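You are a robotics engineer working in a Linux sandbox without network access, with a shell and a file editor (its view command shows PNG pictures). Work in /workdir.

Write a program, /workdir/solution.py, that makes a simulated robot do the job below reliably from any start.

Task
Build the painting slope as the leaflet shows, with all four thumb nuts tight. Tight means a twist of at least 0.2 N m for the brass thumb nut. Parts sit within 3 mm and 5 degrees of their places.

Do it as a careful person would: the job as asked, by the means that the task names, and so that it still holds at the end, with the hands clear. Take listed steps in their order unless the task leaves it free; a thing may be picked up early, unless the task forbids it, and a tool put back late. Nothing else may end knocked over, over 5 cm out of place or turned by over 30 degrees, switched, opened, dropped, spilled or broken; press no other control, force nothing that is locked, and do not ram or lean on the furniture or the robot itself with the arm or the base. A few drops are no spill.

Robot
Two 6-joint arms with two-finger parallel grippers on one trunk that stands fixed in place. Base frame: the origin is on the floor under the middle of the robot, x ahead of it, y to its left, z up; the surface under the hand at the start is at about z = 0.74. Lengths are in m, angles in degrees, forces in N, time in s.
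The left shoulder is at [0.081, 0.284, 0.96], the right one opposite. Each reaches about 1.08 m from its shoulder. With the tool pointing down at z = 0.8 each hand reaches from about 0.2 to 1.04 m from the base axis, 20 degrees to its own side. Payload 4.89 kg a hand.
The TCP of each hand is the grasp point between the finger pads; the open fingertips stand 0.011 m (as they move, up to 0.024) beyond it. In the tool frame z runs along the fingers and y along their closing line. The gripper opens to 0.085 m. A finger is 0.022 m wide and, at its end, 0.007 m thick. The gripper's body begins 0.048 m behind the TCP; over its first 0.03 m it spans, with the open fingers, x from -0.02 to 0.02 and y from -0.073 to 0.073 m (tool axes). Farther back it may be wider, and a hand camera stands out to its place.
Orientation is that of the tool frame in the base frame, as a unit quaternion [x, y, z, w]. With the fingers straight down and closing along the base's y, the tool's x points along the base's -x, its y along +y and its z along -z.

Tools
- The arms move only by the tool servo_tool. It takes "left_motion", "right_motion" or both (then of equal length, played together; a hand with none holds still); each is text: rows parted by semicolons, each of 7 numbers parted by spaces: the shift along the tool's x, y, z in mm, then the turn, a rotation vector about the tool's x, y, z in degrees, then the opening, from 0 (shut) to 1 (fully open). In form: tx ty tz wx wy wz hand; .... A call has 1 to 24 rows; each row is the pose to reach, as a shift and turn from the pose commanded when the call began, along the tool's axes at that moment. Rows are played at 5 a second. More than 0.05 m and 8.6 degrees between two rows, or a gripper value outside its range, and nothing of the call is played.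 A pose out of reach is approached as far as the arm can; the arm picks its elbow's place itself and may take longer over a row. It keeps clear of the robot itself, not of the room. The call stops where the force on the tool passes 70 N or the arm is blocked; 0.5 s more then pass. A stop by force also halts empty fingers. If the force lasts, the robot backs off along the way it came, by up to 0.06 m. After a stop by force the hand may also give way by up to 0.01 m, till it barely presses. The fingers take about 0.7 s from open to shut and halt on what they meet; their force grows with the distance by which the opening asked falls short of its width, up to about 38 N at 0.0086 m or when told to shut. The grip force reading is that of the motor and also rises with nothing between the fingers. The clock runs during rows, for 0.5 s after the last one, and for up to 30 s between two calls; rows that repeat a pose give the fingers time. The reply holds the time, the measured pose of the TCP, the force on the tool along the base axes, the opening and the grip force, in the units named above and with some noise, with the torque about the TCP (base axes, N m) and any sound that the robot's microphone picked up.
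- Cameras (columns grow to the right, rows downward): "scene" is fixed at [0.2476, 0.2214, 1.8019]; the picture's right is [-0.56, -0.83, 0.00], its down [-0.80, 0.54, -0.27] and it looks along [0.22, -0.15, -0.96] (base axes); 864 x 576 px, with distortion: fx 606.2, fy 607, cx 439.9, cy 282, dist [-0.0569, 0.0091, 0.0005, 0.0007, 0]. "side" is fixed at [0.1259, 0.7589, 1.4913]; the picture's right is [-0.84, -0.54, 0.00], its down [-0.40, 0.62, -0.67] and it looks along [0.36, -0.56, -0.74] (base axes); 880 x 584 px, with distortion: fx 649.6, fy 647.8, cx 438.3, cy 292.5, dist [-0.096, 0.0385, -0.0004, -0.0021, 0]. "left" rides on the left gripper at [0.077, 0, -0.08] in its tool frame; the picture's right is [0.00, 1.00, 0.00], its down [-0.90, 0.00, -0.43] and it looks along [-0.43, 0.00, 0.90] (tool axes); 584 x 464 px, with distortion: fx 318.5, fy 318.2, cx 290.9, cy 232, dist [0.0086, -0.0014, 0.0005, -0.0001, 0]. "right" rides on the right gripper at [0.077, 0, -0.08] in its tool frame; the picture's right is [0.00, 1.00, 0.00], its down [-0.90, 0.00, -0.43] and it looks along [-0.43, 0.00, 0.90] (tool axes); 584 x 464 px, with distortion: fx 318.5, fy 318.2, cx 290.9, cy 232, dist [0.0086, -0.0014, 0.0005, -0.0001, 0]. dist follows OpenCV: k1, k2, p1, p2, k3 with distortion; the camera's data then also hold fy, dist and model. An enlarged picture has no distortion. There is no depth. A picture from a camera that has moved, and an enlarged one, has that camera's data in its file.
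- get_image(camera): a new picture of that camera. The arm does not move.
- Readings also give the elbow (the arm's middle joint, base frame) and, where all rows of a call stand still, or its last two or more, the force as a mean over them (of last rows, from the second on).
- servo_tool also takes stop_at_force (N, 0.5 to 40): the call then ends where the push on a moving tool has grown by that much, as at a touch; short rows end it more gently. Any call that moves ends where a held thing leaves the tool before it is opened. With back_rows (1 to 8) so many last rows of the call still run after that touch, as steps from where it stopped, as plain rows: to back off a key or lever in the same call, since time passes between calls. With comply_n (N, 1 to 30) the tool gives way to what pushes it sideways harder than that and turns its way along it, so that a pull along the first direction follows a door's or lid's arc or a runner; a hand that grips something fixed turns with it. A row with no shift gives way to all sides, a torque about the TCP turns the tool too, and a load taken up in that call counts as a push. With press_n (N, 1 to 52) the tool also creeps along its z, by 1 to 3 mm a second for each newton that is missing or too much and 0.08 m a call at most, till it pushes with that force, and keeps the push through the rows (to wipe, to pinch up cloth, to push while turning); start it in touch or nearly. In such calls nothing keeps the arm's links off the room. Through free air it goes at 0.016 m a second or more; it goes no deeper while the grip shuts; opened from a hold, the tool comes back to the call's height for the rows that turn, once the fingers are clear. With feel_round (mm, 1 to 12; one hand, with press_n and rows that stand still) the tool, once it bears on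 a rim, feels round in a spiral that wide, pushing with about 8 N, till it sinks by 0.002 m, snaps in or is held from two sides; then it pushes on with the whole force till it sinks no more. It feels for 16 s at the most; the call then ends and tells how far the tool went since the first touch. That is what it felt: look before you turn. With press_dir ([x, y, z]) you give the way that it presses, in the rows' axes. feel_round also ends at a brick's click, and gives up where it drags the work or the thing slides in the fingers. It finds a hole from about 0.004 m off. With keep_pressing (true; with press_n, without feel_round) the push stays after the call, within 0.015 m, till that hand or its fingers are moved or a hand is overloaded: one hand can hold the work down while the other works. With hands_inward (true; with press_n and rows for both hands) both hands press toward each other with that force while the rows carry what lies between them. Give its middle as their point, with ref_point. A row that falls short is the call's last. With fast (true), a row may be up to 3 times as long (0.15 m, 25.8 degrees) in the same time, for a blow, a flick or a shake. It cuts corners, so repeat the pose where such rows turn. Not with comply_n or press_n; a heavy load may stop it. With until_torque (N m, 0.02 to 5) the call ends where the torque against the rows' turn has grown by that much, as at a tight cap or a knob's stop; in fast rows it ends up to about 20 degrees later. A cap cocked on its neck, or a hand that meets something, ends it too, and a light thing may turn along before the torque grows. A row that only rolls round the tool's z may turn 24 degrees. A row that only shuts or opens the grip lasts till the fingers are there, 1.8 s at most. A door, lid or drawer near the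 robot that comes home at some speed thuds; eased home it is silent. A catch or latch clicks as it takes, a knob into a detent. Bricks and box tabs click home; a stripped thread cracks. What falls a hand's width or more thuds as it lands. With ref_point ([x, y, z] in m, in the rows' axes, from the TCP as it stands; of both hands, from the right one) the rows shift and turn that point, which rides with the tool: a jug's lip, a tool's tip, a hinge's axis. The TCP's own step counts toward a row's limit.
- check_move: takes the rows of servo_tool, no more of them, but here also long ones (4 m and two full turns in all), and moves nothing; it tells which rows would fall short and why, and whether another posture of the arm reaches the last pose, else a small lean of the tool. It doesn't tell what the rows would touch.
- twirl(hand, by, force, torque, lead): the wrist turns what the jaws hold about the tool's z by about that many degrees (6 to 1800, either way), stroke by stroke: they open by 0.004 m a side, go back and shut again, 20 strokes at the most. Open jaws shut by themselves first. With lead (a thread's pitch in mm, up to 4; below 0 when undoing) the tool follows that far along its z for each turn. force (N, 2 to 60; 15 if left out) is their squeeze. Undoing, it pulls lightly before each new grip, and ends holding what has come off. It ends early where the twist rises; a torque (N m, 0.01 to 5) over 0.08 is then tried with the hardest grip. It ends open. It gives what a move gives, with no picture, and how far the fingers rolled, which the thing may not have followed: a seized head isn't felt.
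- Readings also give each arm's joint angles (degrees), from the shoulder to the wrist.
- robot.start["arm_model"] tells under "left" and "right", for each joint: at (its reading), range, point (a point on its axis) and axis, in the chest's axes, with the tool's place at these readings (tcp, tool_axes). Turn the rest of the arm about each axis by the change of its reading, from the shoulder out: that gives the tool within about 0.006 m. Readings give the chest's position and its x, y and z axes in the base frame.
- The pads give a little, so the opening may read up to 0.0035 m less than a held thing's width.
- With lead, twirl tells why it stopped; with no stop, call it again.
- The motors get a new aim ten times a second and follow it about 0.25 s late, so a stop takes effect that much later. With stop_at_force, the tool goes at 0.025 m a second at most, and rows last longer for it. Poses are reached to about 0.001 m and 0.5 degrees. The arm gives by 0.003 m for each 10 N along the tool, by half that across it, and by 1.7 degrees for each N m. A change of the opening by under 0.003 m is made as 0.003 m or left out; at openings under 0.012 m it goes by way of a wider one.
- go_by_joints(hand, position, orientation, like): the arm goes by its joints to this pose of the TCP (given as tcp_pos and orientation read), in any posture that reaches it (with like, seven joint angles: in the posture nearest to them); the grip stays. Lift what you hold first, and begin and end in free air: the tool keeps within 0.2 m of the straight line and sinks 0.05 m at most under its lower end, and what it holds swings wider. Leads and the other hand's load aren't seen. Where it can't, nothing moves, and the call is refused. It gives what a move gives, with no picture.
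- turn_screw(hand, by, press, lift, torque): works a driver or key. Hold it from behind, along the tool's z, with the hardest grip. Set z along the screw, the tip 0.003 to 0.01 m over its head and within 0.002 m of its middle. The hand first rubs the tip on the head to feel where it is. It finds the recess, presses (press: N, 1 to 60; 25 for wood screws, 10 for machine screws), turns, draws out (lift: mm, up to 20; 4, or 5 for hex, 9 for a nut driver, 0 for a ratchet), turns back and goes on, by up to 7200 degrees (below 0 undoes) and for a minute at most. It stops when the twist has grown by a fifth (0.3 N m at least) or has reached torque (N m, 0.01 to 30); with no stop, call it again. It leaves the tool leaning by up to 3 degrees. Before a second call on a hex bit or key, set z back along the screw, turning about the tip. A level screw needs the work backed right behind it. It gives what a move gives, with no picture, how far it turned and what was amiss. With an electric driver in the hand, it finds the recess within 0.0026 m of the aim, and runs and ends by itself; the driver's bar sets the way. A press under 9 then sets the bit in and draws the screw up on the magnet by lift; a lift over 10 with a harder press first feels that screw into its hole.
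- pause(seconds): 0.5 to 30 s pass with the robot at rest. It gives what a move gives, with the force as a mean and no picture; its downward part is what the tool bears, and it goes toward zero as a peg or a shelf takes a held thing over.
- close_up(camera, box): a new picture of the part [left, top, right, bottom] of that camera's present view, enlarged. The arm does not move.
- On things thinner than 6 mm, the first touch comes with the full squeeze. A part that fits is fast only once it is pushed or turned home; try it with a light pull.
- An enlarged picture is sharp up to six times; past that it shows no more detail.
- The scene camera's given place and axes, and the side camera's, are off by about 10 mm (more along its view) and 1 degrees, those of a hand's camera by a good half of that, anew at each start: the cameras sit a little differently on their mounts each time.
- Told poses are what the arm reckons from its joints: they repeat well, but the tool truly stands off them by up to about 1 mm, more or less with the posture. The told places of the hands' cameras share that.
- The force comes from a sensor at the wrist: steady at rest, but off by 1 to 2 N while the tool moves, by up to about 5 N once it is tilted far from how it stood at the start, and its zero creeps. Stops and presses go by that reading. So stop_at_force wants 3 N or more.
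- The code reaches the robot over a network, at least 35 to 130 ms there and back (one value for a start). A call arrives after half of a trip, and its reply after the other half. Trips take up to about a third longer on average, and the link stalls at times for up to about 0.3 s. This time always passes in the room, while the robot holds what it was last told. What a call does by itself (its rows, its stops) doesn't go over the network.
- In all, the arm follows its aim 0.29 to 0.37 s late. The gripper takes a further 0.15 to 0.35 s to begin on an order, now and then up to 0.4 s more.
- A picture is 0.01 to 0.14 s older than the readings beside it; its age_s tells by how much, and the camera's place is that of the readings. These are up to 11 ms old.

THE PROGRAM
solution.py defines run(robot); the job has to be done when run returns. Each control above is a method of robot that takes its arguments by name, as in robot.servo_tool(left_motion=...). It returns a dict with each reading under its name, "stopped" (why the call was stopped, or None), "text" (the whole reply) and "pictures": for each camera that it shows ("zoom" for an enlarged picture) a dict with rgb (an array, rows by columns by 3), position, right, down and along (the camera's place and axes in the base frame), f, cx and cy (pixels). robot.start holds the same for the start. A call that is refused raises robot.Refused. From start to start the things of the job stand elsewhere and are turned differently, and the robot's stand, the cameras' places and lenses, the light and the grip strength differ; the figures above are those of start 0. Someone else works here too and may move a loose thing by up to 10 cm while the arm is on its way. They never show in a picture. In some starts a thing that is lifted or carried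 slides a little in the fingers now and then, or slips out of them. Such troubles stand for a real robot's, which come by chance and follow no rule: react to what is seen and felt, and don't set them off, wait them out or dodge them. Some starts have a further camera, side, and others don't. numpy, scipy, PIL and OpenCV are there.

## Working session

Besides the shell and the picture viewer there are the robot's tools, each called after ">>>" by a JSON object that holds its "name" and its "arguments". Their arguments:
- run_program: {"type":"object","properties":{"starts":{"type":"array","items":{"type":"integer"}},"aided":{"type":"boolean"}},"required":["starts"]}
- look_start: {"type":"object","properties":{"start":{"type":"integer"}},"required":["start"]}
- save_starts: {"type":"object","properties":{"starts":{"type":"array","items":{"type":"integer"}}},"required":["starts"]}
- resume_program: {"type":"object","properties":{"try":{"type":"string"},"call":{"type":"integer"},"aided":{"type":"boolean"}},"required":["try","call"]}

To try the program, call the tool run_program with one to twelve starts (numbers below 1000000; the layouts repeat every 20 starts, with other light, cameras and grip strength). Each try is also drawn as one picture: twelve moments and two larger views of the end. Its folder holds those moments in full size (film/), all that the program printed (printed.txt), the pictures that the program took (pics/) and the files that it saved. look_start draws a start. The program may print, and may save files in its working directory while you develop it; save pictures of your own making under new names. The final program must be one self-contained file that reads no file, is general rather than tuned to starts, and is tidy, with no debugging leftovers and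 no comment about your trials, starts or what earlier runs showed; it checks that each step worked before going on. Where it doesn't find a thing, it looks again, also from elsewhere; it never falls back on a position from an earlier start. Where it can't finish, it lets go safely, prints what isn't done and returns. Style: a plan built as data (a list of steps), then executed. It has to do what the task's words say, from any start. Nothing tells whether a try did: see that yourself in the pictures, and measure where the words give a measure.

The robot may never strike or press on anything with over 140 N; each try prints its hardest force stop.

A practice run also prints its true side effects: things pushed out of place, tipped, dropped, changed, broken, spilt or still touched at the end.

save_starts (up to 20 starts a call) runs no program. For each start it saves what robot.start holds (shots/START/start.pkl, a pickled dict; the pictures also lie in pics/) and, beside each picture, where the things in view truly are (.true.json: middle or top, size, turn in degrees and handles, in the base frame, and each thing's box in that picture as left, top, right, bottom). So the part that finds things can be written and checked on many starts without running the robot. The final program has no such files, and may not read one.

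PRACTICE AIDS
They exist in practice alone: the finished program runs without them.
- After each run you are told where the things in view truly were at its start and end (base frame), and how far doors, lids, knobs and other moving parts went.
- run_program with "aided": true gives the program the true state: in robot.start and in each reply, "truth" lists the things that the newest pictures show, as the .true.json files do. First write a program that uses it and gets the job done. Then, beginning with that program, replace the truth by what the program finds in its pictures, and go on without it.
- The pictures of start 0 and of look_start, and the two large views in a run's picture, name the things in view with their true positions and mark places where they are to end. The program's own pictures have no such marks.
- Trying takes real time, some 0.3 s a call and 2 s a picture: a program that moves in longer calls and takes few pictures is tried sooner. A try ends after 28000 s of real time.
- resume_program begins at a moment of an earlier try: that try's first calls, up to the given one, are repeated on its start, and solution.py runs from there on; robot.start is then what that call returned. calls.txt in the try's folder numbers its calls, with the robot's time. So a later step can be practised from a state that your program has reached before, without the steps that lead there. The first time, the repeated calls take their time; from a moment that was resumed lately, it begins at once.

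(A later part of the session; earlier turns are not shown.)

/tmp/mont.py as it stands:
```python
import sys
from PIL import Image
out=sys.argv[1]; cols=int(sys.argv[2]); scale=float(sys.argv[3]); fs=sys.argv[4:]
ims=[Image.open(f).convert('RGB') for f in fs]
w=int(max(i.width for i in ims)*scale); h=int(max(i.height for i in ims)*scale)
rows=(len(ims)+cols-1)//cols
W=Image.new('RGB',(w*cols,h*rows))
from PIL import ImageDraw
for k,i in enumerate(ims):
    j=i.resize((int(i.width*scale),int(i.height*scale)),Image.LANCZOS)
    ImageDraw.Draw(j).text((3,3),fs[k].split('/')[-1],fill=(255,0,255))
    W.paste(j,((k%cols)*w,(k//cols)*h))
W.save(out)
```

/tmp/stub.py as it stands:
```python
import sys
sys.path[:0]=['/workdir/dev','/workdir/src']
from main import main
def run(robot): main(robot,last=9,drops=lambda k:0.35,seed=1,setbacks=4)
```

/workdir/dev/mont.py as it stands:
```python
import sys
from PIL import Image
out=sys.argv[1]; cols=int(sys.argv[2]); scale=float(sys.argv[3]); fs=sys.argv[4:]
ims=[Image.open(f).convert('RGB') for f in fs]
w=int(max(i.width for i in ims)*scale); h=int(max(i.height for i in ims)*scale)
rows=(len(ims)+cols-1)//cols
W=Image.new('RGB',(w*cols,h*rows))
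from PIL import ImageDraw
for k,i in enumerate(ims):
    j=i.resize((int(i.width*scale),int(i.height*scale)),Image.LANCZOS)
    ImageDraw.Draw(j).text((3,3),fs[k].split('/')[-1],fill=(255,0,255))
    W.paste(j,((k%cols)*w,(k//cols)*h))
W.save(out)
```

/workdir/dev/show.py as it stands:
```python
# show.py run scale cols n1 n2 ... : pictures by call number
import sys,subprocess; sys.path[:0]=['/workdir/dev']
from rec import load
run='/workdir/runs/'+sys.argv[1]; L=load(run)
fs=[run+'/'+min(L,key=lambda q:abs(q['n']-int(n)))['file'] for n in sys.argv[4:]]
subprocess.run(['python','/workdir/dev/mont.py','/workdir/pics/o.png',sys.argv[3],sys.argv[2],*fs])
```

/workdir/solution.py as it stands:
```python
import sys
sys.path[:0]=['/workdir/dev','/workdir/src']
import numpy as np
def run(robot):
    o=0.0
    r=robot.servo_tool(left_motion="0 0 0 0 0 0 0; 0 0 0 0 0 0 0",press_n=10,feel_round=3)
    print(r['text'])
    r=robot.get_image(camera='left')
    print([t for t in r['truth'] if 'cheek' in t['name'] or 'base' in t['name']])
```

```bash
cd /workdir; cp /tmp/stub.py solution.py; grep -n "out of reach" runs/013_start*/calls.log | cut -c1-600; awk '/call 529/,/call 774/' runs/013_start0/out.txt | cut -c1-170 | grep -v "cand\|nut"
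```

```text
runs/013_start0/calls.log:536:536 1085s(1.5) servo_tool ['right'] {} p[271.4, 226.1, 900.5] F[0.2, 0.7, 0.2] T[-0.11, 0.03, -0.03] g35.7 right hand out of reach, approached as far as the arm can: row 3 (row 3: the arm would meet the other arm; short by 0.003 m and 2.0 degrees)
runs/013_start0/calls.log:540:540 1087s(0.4) servo_tool ['right'] {'stop_at_force': 6} p[271.3, 226.1, 902.8] F[-0.1, 0.6, -0.5] T[-0.1, -0.02, -0.03] g43.7 right hand out of reach, approached as far as the arm can: row 1 (row 1: the arm would meet the other arm; short by 0.027 m and 0.0 degrees)
== 8 thin rail call 529  real 1070 cpu 150
inspected right thin rail 0.77 [322.23 246.95 749.74] [ 0.34  0.67 -0.13] 24.23
grasp right 672.84 True 36 [ 10.    -0.    24.65   0.     0.   180.  ] 88.37 24.23
thin rail: the right arm was stopped: out of reach
== 8 thin rail call 536 lost real 1085 cpu 153
work found 0.84 [ 0.2   0.1  -0.71 -0.12  0.33 -0.02]
  stays cheek 1 0.77 519
  stays cheek 2 0.73 547
  stays tie bar 0.87 151
  stays slat 1 0.84 572
  stays slat 2 0.87 554
  stays slat 3 0.88 562
  stays slat 4 0.87 571
  stays slat 5 0.88 632
  stays thin rail 0.23 678
  loose thick ledge [415.35 105.69 760.05] 0.53 90.02
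  loose thin rail [321.91 246.27 750.12] 23.47 -91.64
== 8 thin rail call 575  real 1142 cpu 168
inspected right thin rail 0.77 [321.98 247.11 749.44] [ 0.07  0.84 -0.68] 24.32
grasp right 911.09 True 30 [ 35.    -0.    24.65   0.     0.   180.  ] 88.34 24.32
again 0.78 0.84 [-0.06  0.11  0.1   0.13 -0.07  0.06]
gap 23.9 24 [0.1  0.99 0.31]
held 0.92 0.69 [-0.17  0.12 -0.86  0.04 -0.62  0.21] 23.9
DROP thin rail 39/44 [611.57 120.51 866.58] call 589
thin rail: dropped
== 8 thin rail call 592 lost real 1173 cpu 170
work found 0.79 [-0.34 -0.94  0.57 -0.02  0.15 -0.04]
  stays cheek 1 0.75 536
  stays cheek 2 0.71 507
  stays tie bar 0.81 99
  stays slat 1 0.28 570
  stays slat 2 0.84 562
  stays slat 3 0.92 564
  stays slat 4 0.92 582
  stays slat 5 0.9 631
  stays thin rail 0.22 683
  loose thick ledge [414.98 104.86 761.28] 0.56 90.0
  loose slat [296.72 490.54 746.13] 105.05 89.6
  loose thin rail [610.45 117.86 828.9 ] 8.22 -88.76
== 3 slat 1 call 629  real 1234 cpu 192
inspected left thin rail 0.82 [610.9  118.15 828.94] [0.45 0.28 0.04] 13.32
grasp left 700.84 True 36 [-10.     0.    24.65   0.     0.     0.  ] -88.75 13.32
again 0.79 0.85 [-0.02 -0.42 -0.54 -0.11  0.26 -0.24]
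gap 23.9 24 [-0.15  0.68  0.35]
held 0.93 0.91 [-0.25 -0.36 -0.41  0.17  0.7  -0.05] 23.9
laid [481.46 276.22 755.  ] 0.17 0.67
slat 1: the left camera cannot get near the slat
== 3 slat 1 call 646 lost real 1280 cpu 198
work found 0.82 [ 0.27  0.47 -0.58  0.08  0.08 -0.  ]
  stays cheek 1 0.63 714
  stays cheek 2 0.66 730
  stays tie bar 0.83 164
  stays slat 2 0.9 554
  stays slat 3 0.91 562
  stays slat 4 0.9 568
  stays slat 5 0.89 632
  stays slat 1 0.87 572
  loose thick ledge [415.23 105.67 760.27] 0.45 90.01
  loose slat [296.49 490.87 745.69] 106.01 89.71
  loose thin rail [482.06 277.78 754.35] 0.44 -0.26
== 3 slat 1 call 683  real 1335 cpu 213
slat 1: the left camera cannot get near the slat
== 3 slat 1 call 684 lost real 1340 cpu 213
work found 0.82 [ 0.01 -0.7   0.59  0.12  0.15 -0.02]
  stays cheek 1 0.67 732
  stays cheek 2 0.65 702
  stays tie bar 0.83 95
  stays slat 2 0.93 562
  stays slat 3 0.93 564
  stays slat 4 0.92 581
  stays slat 5 0.93 625
  stays slat 1 0.94 572
  loose thick ledge [414.62 105.02 760.85] 0.55 90.0
  loose thin rail [481.65 276.83 755.33] 0.78 -0.29
  loose slat [616.47 104.18 819.44] 15.08 90.07
== 3 slat 1 call 719  real 1392 cpu 231
seated 0.96 0.98 [-0.18 -0.   -0.05  1.19  0.13  0.17]
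slat 1: in place
== 8 thin rail call 723  real 1399 cpu 232
inspected left thin rail 0.91 [481.65 276.77 755.37] [-0.   -0.06  0.04] 0.71
grasp left 421.13 True 36 [-10.     0.    24.65   0.     0.     0.  ] -0.22 0.71
again 0.87 0.82 [-0.   -0.06  0.03  0.05 -0.1  -0.05]
gap 23.9 24 [0.34 0.82 0.6 ]
held 0.9 0.65 [-0.19 -0.33 -0.68  0.06  0.69  0.1 ] 23.9
held 0.89 0.91 [ 0.27  0.09  0.36 -0.   -1.11  0.05] 23.9
work 0.91 0.85 [-0.1   0.12  0.18  0.21 -0.22  0.04]
off [-0.52  0.61 -0.02 -0.04 -1.31  0.18]
held 0.86 0.69 [-0.79 -0.1   0.69 -0.06  0.52  0.06] 23.9
work 0.91 0.74 [ 0.04 -0.29 -0.14  0.01 -0.01 -0.  ]
off [-0.82 -0.18  0.32 -0.38  0.64 -0.23]
held 0.87 0.67 [ 0.14  0.02 -0.05 -0.09  0.29  0.01] 23.9
work 0.91 0.76 [-0.23  0.02 -0.01  0.01 -0.   -0.02]
off [ 0.21 -0.44 -0.05 -0.33  0.26 -0.11]
down True [ 0.26  0.2   0.71 -0.    0.11 -0.05] [-0.85  1.37  3.37]
seated 0.85 0.63 [-0.49 -0.04  0.18 -0.63  0.01 -0.04]
thin rail: in place
== 9 thick ledge call 749  real 1441 cpu 235
inspected left thick ledge 0.91 [414.82 104.97 761.76] [ 0.19 -0.05  0.91] 0.22
grasp left 477.87 True 36 [ 10.    -0.    24.15   0.     0.   180.  ] -89.99 0.22
again 0.88 0.78 [ 0.03  0.05 -0.04 -0.11 -0.09 -0.04]
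gap 23.9 24 [-0.14  0.63  0.88]
held 0.87 0.66 [-1.98  0.25 -0.73 -0.01  1.1   0.09] 23.9
held 0.88 0.66 [ 0.79  0.02 -0.24 -0.04  0.02 -0.  ] 23.9
work 0.86 0.71 [-0.39  0.24  1.17  0.12 -0.17  0.11]
off [ 1.15 -0.8  -1.23  0.14 -0.03 -0.12]
held 0.95 0.92 [ 0.85  0.03 -0.22 -0.07 -0.3  -0.03] 23.9
work 0.86 0.68 [-0.04 -0.19  0.02  0.03 -0.03  0.01]
off [ 1.17 -0.11 -0.01  0.09 -0.31 -0.19]
held 0.92 0.87 [-0.01 -0.01  0.03 -0.03 -0.13 -0.03] 23.9
work 0.88 0.68 [ 0.09 -0.11  0.09  0.01 -0.04 -0.01]
off [ 0.3   0.43  0.59 -0.17 -0.23  0.23]
down False [-0.22  0.14 -0.09 -0.03  0.42  0.06] [-0.17  0.83  1.97]
seated 0.79 0.55 [-0.49 -0.48  0.57  0.68 -0.03  0.19]
thick ledge: in place
```

```bash
cd /workdir; cat dev/draw.py | head -60; python dev/show.py 013_start0 0.8 3 596 598 600 602 604 606; awk '/call 592/,/call 629/' runs/013_start0/out.txt | cut -c1-170 | grep "cand"; grep -n get_image runs/013_start0/calls.log | sed -n '/^59[0-9]\|^6[012]/p' | cut -c1-80
```

```text
import sys; sys.path.insert(0,'/workdir/src')
from c_hand import *
import pickle
np.set_printoptions(precision=2,suppress=True,linewidth=170)
def overlay(view,things,scale=2,blockers=(),hand=True):
    im=cv2.resize(view.rgb,None,fx=scale,fy=scale,interpolation=cv2.INTER_CUBIC)
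    eye=view.pose[:3,3]
    for t in things:
        P=apply(t.pose,t.shape.edges_from(apply(inv(t.pose),eye))[0])
        s=view.sees(P,[*things,*blockers])
        for q in view.project(P[s]):
            q=((q+0.5)*scale-0.5)*16
            cv2.circle(im,(int(q[0]),int(q[1])),20,(0,255,255),-1,cv2.LINE_AA,4)
    if hand and view.gripper:
        g=view.gripper; 
        k=0
        for q in view.project(apply(g.pose,g.shape.corners)):
            q=((q+0.5)*scale-0.5)*16
            cv2.circle(im,(int(q[0]),int(q[1])),40,(255,0,0),-1,cv2.LINE_AA,4)
    return im
def sheet(ims,cols,path):
    h=max(i.shape[0] for i in ims); w=max(i.shape[1] for i in ims)
    W=np.zeros((h*((len(ims)+cols-1)//cols),w*cols,3),np.uint8)
    for k,i in enumerate(ims): W[(k//cols)*h:(k//cols)*h+i.shape[0],(k%cols)*w:(k%cols)*w+i.shape[1]]=i
    cv2.imwrite(path,W[...,::-1])
NOM=pose(np.c_[[0,1,0],[-0.90238,0,-0.43094],[-0.43094,0,0.90238]],(77,0,-80))
def mk(cam,p):
    v=View(cam,p); v.gripper=Thing(finger_shape(p['gap']),v.told@inv(NOM)); return v
def features(thing,views,blockers=()):
    """per-feature residual translation"""
    rows={}
    for v in views:
        e=find_edges(thing,v,blockers,1.5)
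        if e is None: continue
        w,m=agreement(e,np.zeros(12),0.6)
        n=len(thing.shape.points)
        for i,ix in enumerate(e.index):
            if w[i]<0.1: continue
            if ix<n: key=('e',thing.shape.tags[ix]); pts=thing.shape.points[np.array(thing.shape.tags)==key[1]]; c=pts.mean(0); ring=norm(pts[0]-pts[-1])<3 and len(pts)>10
            else:
                k=int(np.argmin([norm(np.cross(e.points[i]-f,a))+abs(norm(np.cross(e.points[i]-f,a))-r)*5 for f,a,l,r in thing.shape.posts])); key=('p',k); f,a,l,r=thing.shape.posts[k]; c=f+a*((e.points[i]-f)@a); ring=True
            rad=unit(e.points[i]-c)@e.slopes[i,:3] if ring else 0
            rows.setdefault(key,[c if key[0]=='e' else thing.shape.posts[key[1]][0],ring,[]])[2].append(np.r_[e.slopes[i,:3],rad,m[i],w[i]/e.noise[i]**2])
    for key,(c,ring,R) in sorted(rows.items()):
        R=np.array(R); A=R[:,:4]; w=R[:,5].copy()
        if len(R)<8: continue
        for it in range(5):
            H=A.T@(w[:,None]*A)+np.eye(4)*0.3; x=np.linalg.solve(H,A.T@(w*R[:,4])); w=R[:,5]/(1+((A@x-R[:,4])/0.5)**2)
        sd=np.sqrt(np.diag(inv(H)))
        print(key,'ring' if ring else 'line',c,len(R),' '.join('%5.2f'%a if s<0.15 else '    .' for a,s in zip(x,sd)))
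62:62 148s(0.7) get_image [] {'camera': 'left'} 
598:598 1178s(0.7) get_image [] {'camera': 'right'} 
600:600 1180s(0.7) get_image [] {'camera': 'right'} 
602:602 1182s(0.7) get_image [] {'camera': 'right'} 
604:604 1184s(0.7) get_image [] {'camera': 'right'} 
607:607 1188s(1.0) get_image [] {'camera': 'left'} 
609:609 1190s(0.7) get_image [] {'camera': 'left'} 
611:611 1192s(0.7) get_image [] {'camera': 'left'} 
613:613 1194s(0.7) get_image [] {'camera': 'left'} 
615:615 1205s(0.8) get_image [] {'camera': 'left'} 
617:617 1207s(0.7) get_image [] {'camera': 'left'} 
619:619 1209s(0.7) get_image [] {'camera': 'left'} 
621:621 1211s(0.7) get_image [] {'camera': 'left'} 
623:623 1213s(0.7) get_image [] {'camera': 'left'} 
625:625 1215s(0.7) get_image [] {'camera': 'left'} 
627:627 1217s(0.7) get_image [] {'camera': 'left'} 
629:629 1219s(0.8) get_image [] {'camera': 'left'} 
```

View /workdir/pics/o.png

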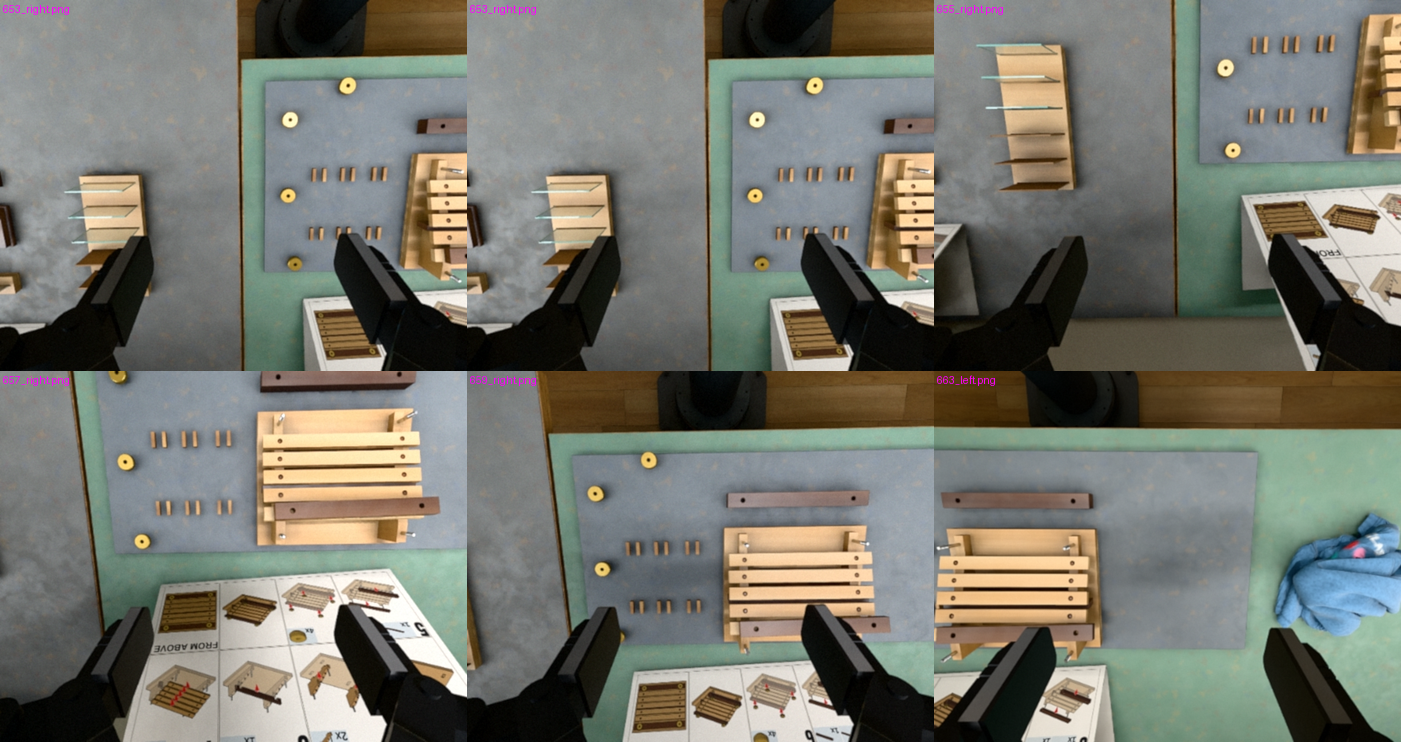

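```bash
cd /workdir; f(){ echo "--- $1 $2"; awk "/call $2 /{p=1} /call $3 /{p=0} p" runs/$1/out.txt | cut -c1-150 | grep -v "cand\|loose nut\|stays"; }; grep "^==" runs/013_start1/out.txt | sed -n '/call 4[0-9][0-9]/p'; f 013_start1 458 504 | head -20; f 013_start2 548 620 | head -24; f 013_start7 309 353 | head -16
```

```text
== 7 slat 5 call 418  real 799 cpu 118
== 8 thin rail call 458  real 895 cpu 122
== 8 thin rail call 466 lost real 918 cpu 125
--- 013_start1 458
== 8 thin rail call 458  real 895 cpu 122
inspected left thin rail 0.91 [472.54  29.48 755.34] [ 1.04 -0.78 -0.31] 0.94
grasp left 508.48 True 36 [ 10.    -0.    24.65   0.     0.   180.  ] -86.72 0.94
again 0.72 0.21 [ 0.   -0.01 -0.02 -0.   -0.02  0.  ]
thin rail: the thin rail is no longer where it was seen
== 8 thin rail call 466 lost real 918 cpu 125
work found 0.81 [-0.55 -0.35  0.49  0.05  0.19 -0.03]
  loose thick ledge [526.01 106.7  761.33] 0.94 90.92
  loose thin rail [493.01 -17.27 754.63] 0.08 91.7
--- 013_start2 548
== 7 slat 5 call 548  real 1084 cpu 161
inspected right slat 0.79 [593.91 -41.5  794.25] [-0.01 -0.27 -0.71] 93.34
grasp right 1292.64 False 21.0 [  0.    20.89  -0.   -90.    -0.    -0.  ] -89.91 3.34
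again 0.87 0.96 [-0.   -0.09  0.01  0.11 -0.01 -0.  ]
gap 8.8 9.0 [ 0.33 -0.59  0.39]
held 0.97 1.0 [ 0.    0.23 -0.18 -0.01 -0.03 -0.43] 8.8
laid [565.83 123.97 759.77] 89.99 35.0
inspected left slat 0.54 [566.1  128.78 760.57] [0.27 4.82 0.79] 143.31
slat 5: the slat is not where it was seen
== 7 slat 5 call 571 lost real 1128 cpu 166
work found 0.86 [-0.05 -0.07 -0.19  0.17  0.01  0.13]
  loose thin rail [461.73 -44.5  754.7 ] 0.31 -89.9
  loose thick ledge [514.3  -44.59 761.31] 0.96 -89.93
  loose slat [565.86 129.66 753.73] 0.96 0.81
== 7 slat 5 call 609  real 1182 cpu 181
inspected left slat 0.95 [565.91 129.65 753.41] [ 0.05 -0.   -0.31] 0.34
grasp left 506.72 True 32 [-10.     0.    24.84   0.     0.     0.  ] 0.82 0.34
again 0.97 0.99 [ 0.04 -0.06 -0.04 -0.04  0.02 -0.02]
gap 20.0 20 [-0.23 -0.15 -0.85]
held 0.95 0.87 [ 0.04  0.    0.11  0.05 -0.06 -0.02] 20.0
held 0.93 0.86 [ 0.01  0.08 -0.43  0.08 -0.3  -0.09] 20.0
work 0.84 0.73 [ 0.26  0.03 -0.2   0.04 -0.06  0.08]
off [-0.96 -0.14 -0.33  0.23 -0.46 -0.04]
--- 013_start7 309
== 6 slat 4 call 309  real 555 cpu 79
inspected left slat 0.94 [639.96 216.8  753.24] [ 0.07  0.16 -0.44] 0.4
grasp left 532.92 True 32 [-10.     0.    24.84   0.     0.     0.  ] 0.0 0.4
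again 0.66 0.0 [ 0. -0. -0.  0. -0. -0.]
slat 4: the slat is no longer where it was seen
== 6 slat 4 call 316 lost real 565 cpu 80
work found 0.77 [-0.67  0.03  0.09 -0.02 -0.01 -0.04]
  loose slat [638.84 167.81 753.33] 0.13 0.11
  loose thick ledge [511.66  21.78 760.55] 0.13 83.76
  loose thin rail [461.11   4.58 755.78] 0.96 90.24
  loose slat [653.76 286.7  752.95] 0.22 175.18
```

```bash
cd /workdir; f(){ echo "--- $1 $2"; awk "/call $2 /{p=1} /call $3 /{p=0} p" runs/$1/out.txt | cut -c1-150 | grep -v "cand\|loose nut\|stays"; }; f 013_start7 433 600 | head -60;  f 013_start16 341 418 | head -20; sed -n 341,356p runs/013_start16/calls.log | cut -c1-200
```

```text
--- 013_start7 433
== 7 slat 5 call 433  real 749 cpu 116
inspected left slat 0.95 [639.78 167.56 753.69] [ 0.06 -0.14  0.55] 0.68
grasp left 532.84 True 32 [-10.     0.    24.84   0.     0.     0.  ] -0.01 0.68
again 0.94 0.96 [ 0.03  0.11 -0.06 -0.06  0.05  0.01]
gap 20.0 20 [0.54 0.48 0.5 ]
held 0.95 0.87 [ 0.62  0.12 -0.86  0.04 -0.35 -0.06] 20.0
DROP slat 29/35 [686.72  -4.68 853.59] call 447
slat 5: dropped
== 7 slat 5 call 450 lost real 772 cpu 118
work found 0.75 [-0.71 -0.07 -0.51  0.06  0.07  0.  ]
  loose thick ledge [511.22  21.5  761.26] 0.37 83.79
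  loose thin rail [460.91   4.44 755.79] 2.16 90.11
  loose slat [ 444.33 -411.95  745.23] 101.77 179.31
== 7 slat 5 call 487  real 847 cpu 136
inspected right slat 0.4 [ 443.81 -414.11  747.89] [-0.52 -2.16  2.66] 77.13
slat 5: the slat is not where it was seen
== 7 slat 5 call 491 lost real 862 cpu 137
work found 0.77 [ 0.16 -0.21  0.44  0.07  0.18 -0.12]
  loose thick ledge [511.41  21.7  760.9 ] 0.34 83.74
  loose thin rail [460.98   4.53 755.5 ] 1.43 90.06
  loose slat [689.95  -2.01 795.01] 38.52 99.17
== 7 slat 5 call 528  real 942 cpu 152
inspected right slat 0.9 [688.83  -1.66 795.3 ] [-1.12  0.34  0.29] 38.52
grasp right 1535.9 False 24.34 [  0.    21.2    3.74  -0.   115.7  137.89] -80.08 41.54
again 0.81 0.73 [-0.   -0.22 -0.38  0.26 -0.02  0.01]
gap 8.8 12.34 [1.36 0.55 1.01]
held 0.82 0.87 [-0.01 -0.38 -0.78 -0.11  0.15 -0.35] 8.8
laid [565.67 189.04 759.77] 89.89 35.0
inspected left slat 0.5 [564.56 182.3  760.67] [-1.11 -6.74  0.9 ] 142.65
slat 5: the slat is not where it was seen
== 7 slat 5 call 553 lost real 1014 cpu 156
work found 0.78 [-1.1   0.22 -0.18  0.19  0.14  0.14]
  loose thick ledge [511.34  21.61 761.52] 0.49 83.77
  loose thin rail [460.59   4.53 755.66] 7.03 90.15
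  loose slat [566.92 181.56 752.75] 1.36 0.02
== 7 slat 5 call 590  real 1068 cpu 172
inspected left slat 0.96 [567.23 181.45 753.38] [ 0.31 -0.11  0.63] 0.47
grasp left 510.79 True 32 [-10.     0.    24.84   0.     0.     0.  ] -0.03 0.47
again 0.97 0.98 [-0.01 -0.03 -0.08 -0.05  0.05  0.01]
gap 20.0 20 [0.39 0.66 0.37]
held 0.96 0.88 [ 0.19  0.12 -0.67  0.02 -0.21 -0.  ] 20.0
held 0.9 0.77 [-0.02  0.07 -0.42  0.07 -0.26 -0.01] 20.0
work 0.84 0.63 [ 1.34 -0.37 -0.05  0.11  0.05 -0.19]
off [ 0.66 -1.67  0.82 -0.03 -0.23  0.16]
held 0.91 0.77 [-1.1  -0.01  0.54  0.07 -0.07  0.02] 20.0
work 0.78 0.67 [ 0.02  0.2   0.13  0.03 -0.01  0.05]
off [-0.71  0.05  0.27  0.04 -0.34  0.15]
held 0.89 0.69 [ 0.56  0.   -0.16  0.09  0.11  0.  ] 20.0
work 0.77 0.7 [ 0.01  0.14 -0.15  0.02 -0.02  0.  ]
off [ 0.55 -0.29  0.39  0.09 -0.01 -0.48]
held 0.91 0.77 [-0.56  0.01  0.15  0.06 -0.12 -0.  ] 20.0
work 0.79 0.69 [ 0.07 -0.2   0.12  0.03 -0.01  0.01]
off [-0.73 -0.06  0.38 -0.16 -0.16  0.15]
down False [-0.26 -0.31  4.79  0.12  0.25  0.13] [ 0.11 -0.04  0.14]
seated 0.95 0.94 [-0.42  0.19  0.19  0.21 -0.06 -0.13]
slat 5: in place
== 8 thin rail call 618  real 1109 cpu 175
inspected left thin rail 0.91 [461.61   4.61 755.02] [ 1.02  0.08 -0.65] 0.9
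grasp left 706.9 True 36 [ 35.    -0.    24.65   0.     0.   180.  ] -90.05 0.9
--- 013_start16 341
== 4 slat 2 call 341  real 627 cpu 89
inspected left slat 0.96 [639.37 318.02 752.69] [ 0.53 -0.52 -0.36] 0.19
grasp left 510.41 True 32 [-10.     0.    24.84   0.     0.     0.  ] 0.02 0.19
again 0.97 0.99 [-0.05 -0.02  0.05 -0.05 -0.04 -0.  ]
gap 20.0 20 [ 0.71  0.44 -1.22]
slat 2: the slat did not come up
== 4 slat 2 call 356 lost real 648 cpu 90
work found 0.85 [-0.11 -0.2   0.27 -0.16  0.03 -0.07]
  loose slat [639.11 366.97 752.77] 0.69 -0.04
  loose slat [659.27 543.51 753.39] 0.63 -169.35
  loose thin rail [460.49 155.24 755.1 ] 5.85 89.99
  loose thick ledge [513.7  155.08 760.5 ] 1.17 90.0
  loose slat [647.46 457.26 762.24] 0.35 105.79
  loose slat [639.32 319.5  753.13] 0.05 -0.51
== 4 slat 2 call 394  real 708 cpu 106
inspected left slat 0.93 [647.6  457.21 762.02] [ 0.14 -0.05 -0.22] 0.96
grasp left 588.91 True 32 [ 10.    -0.    24.84   0.     0.   180.  ] -74.22 0.96
again 0.92 0.91 [-0.05  0.03  0.07  0.08  0.07 -0.  ]
gap 20.0 20 [ 0.28 -0.19 -1.29]
341 617s(0.7) get_image [] {'camera': 'right'} 
342 633s(5.2) servo_tool ['right'] {} p[350.2, -700.5, 1048.0] F[0.5, 0.8, -0.4] T[-0.14, 0.08, 0.01] g85.2 
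343 633s(0.4) servo_tool ['right'] {} p[350.4, -700.2, 1048.2] F[0.7, 0.8, -0.4] T[-0.12, 0.1, 0.02] g85.2 
344 635s(1.5) servo_tool ['left'] {} p[609.5, 388.1, 902.4] F[0.1, 0.6, -1.9] T[-0.1, 0.03, 0.0] g85.2 
345 636s(0.7) get_image [] {'camera': 'left'} 
346 637s(0.9) servo_tool ['left'] {} p[609.7, 248.8, 902.6] F[0.4, 0.6, -1.4] T[-0.1, 0.07, -0.01] g85.2 
347 637s(0.6) get_image [] {'camera': 'left'} 
348 639s(1.0) servo_tool ['left'] {} p[629.7, 319.0, 887.3] F[0.4, -0.2, -1.4] T[0.0, 0.06, -0.01] g31.6 
349 641s(2.0) servo_tool ['left'] {'stop_at_force': np.float64(4.0)} p[630.1, 318.1, 811.9] F[0.8, 0.3, -0.4] T[-0.06, 0.13, 0.01] g31.6 
350 641s(0.7) get_image [] {'camera': 'left'} 
351 642s(0.8) servo_tool ['left'] {'stop_at_force': np.float64(4.003766907078258)} p[629.9, 319.0, 799.1] F[0.1, 0.7, -1.1] T[-0.11, 0.02, 0.0] g31.6 
352 643s(0.9) servo_tool ['left'] {'stop_at_force': 5} p[629.3, 318.3, 777.1] F[0.8, 0.5, -1.4] T[-0.08, 0.13, 0.01] g31.6 
353 645s(1.4) servo_tool ['left'] {} p[629.3, 318.3, 777.2] F[0.6, 0.4, -1.2] T[-0.08, 0.09, 0.01] g20.0 
354 646s(1.5) servo_tool ['left'] {'stop_at_force': 4.5} p[629.5, 318.3, 802.0] F[0.1, 0.2, -0.9] T[-0.04, 0.03, -0.01] g0.0 STOP stopped in row 2 (left hand): the held thing left the tool; the comman
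355 647s(0.6) servo_tool ['left'] {} p[629.7, 318.3, 802.0] F[-0.2, 0.2, -1.1] T[-0.05, -0.01, 0.0] g8.0 
356 648s(1.4) servo_tool ['left'] {'stop_at_force': 6} p[629.1, 318.3, 832.1] F[0.6, 0.5, -0.9] T[-0.08, 0.09, -0.02] g8.0 
```

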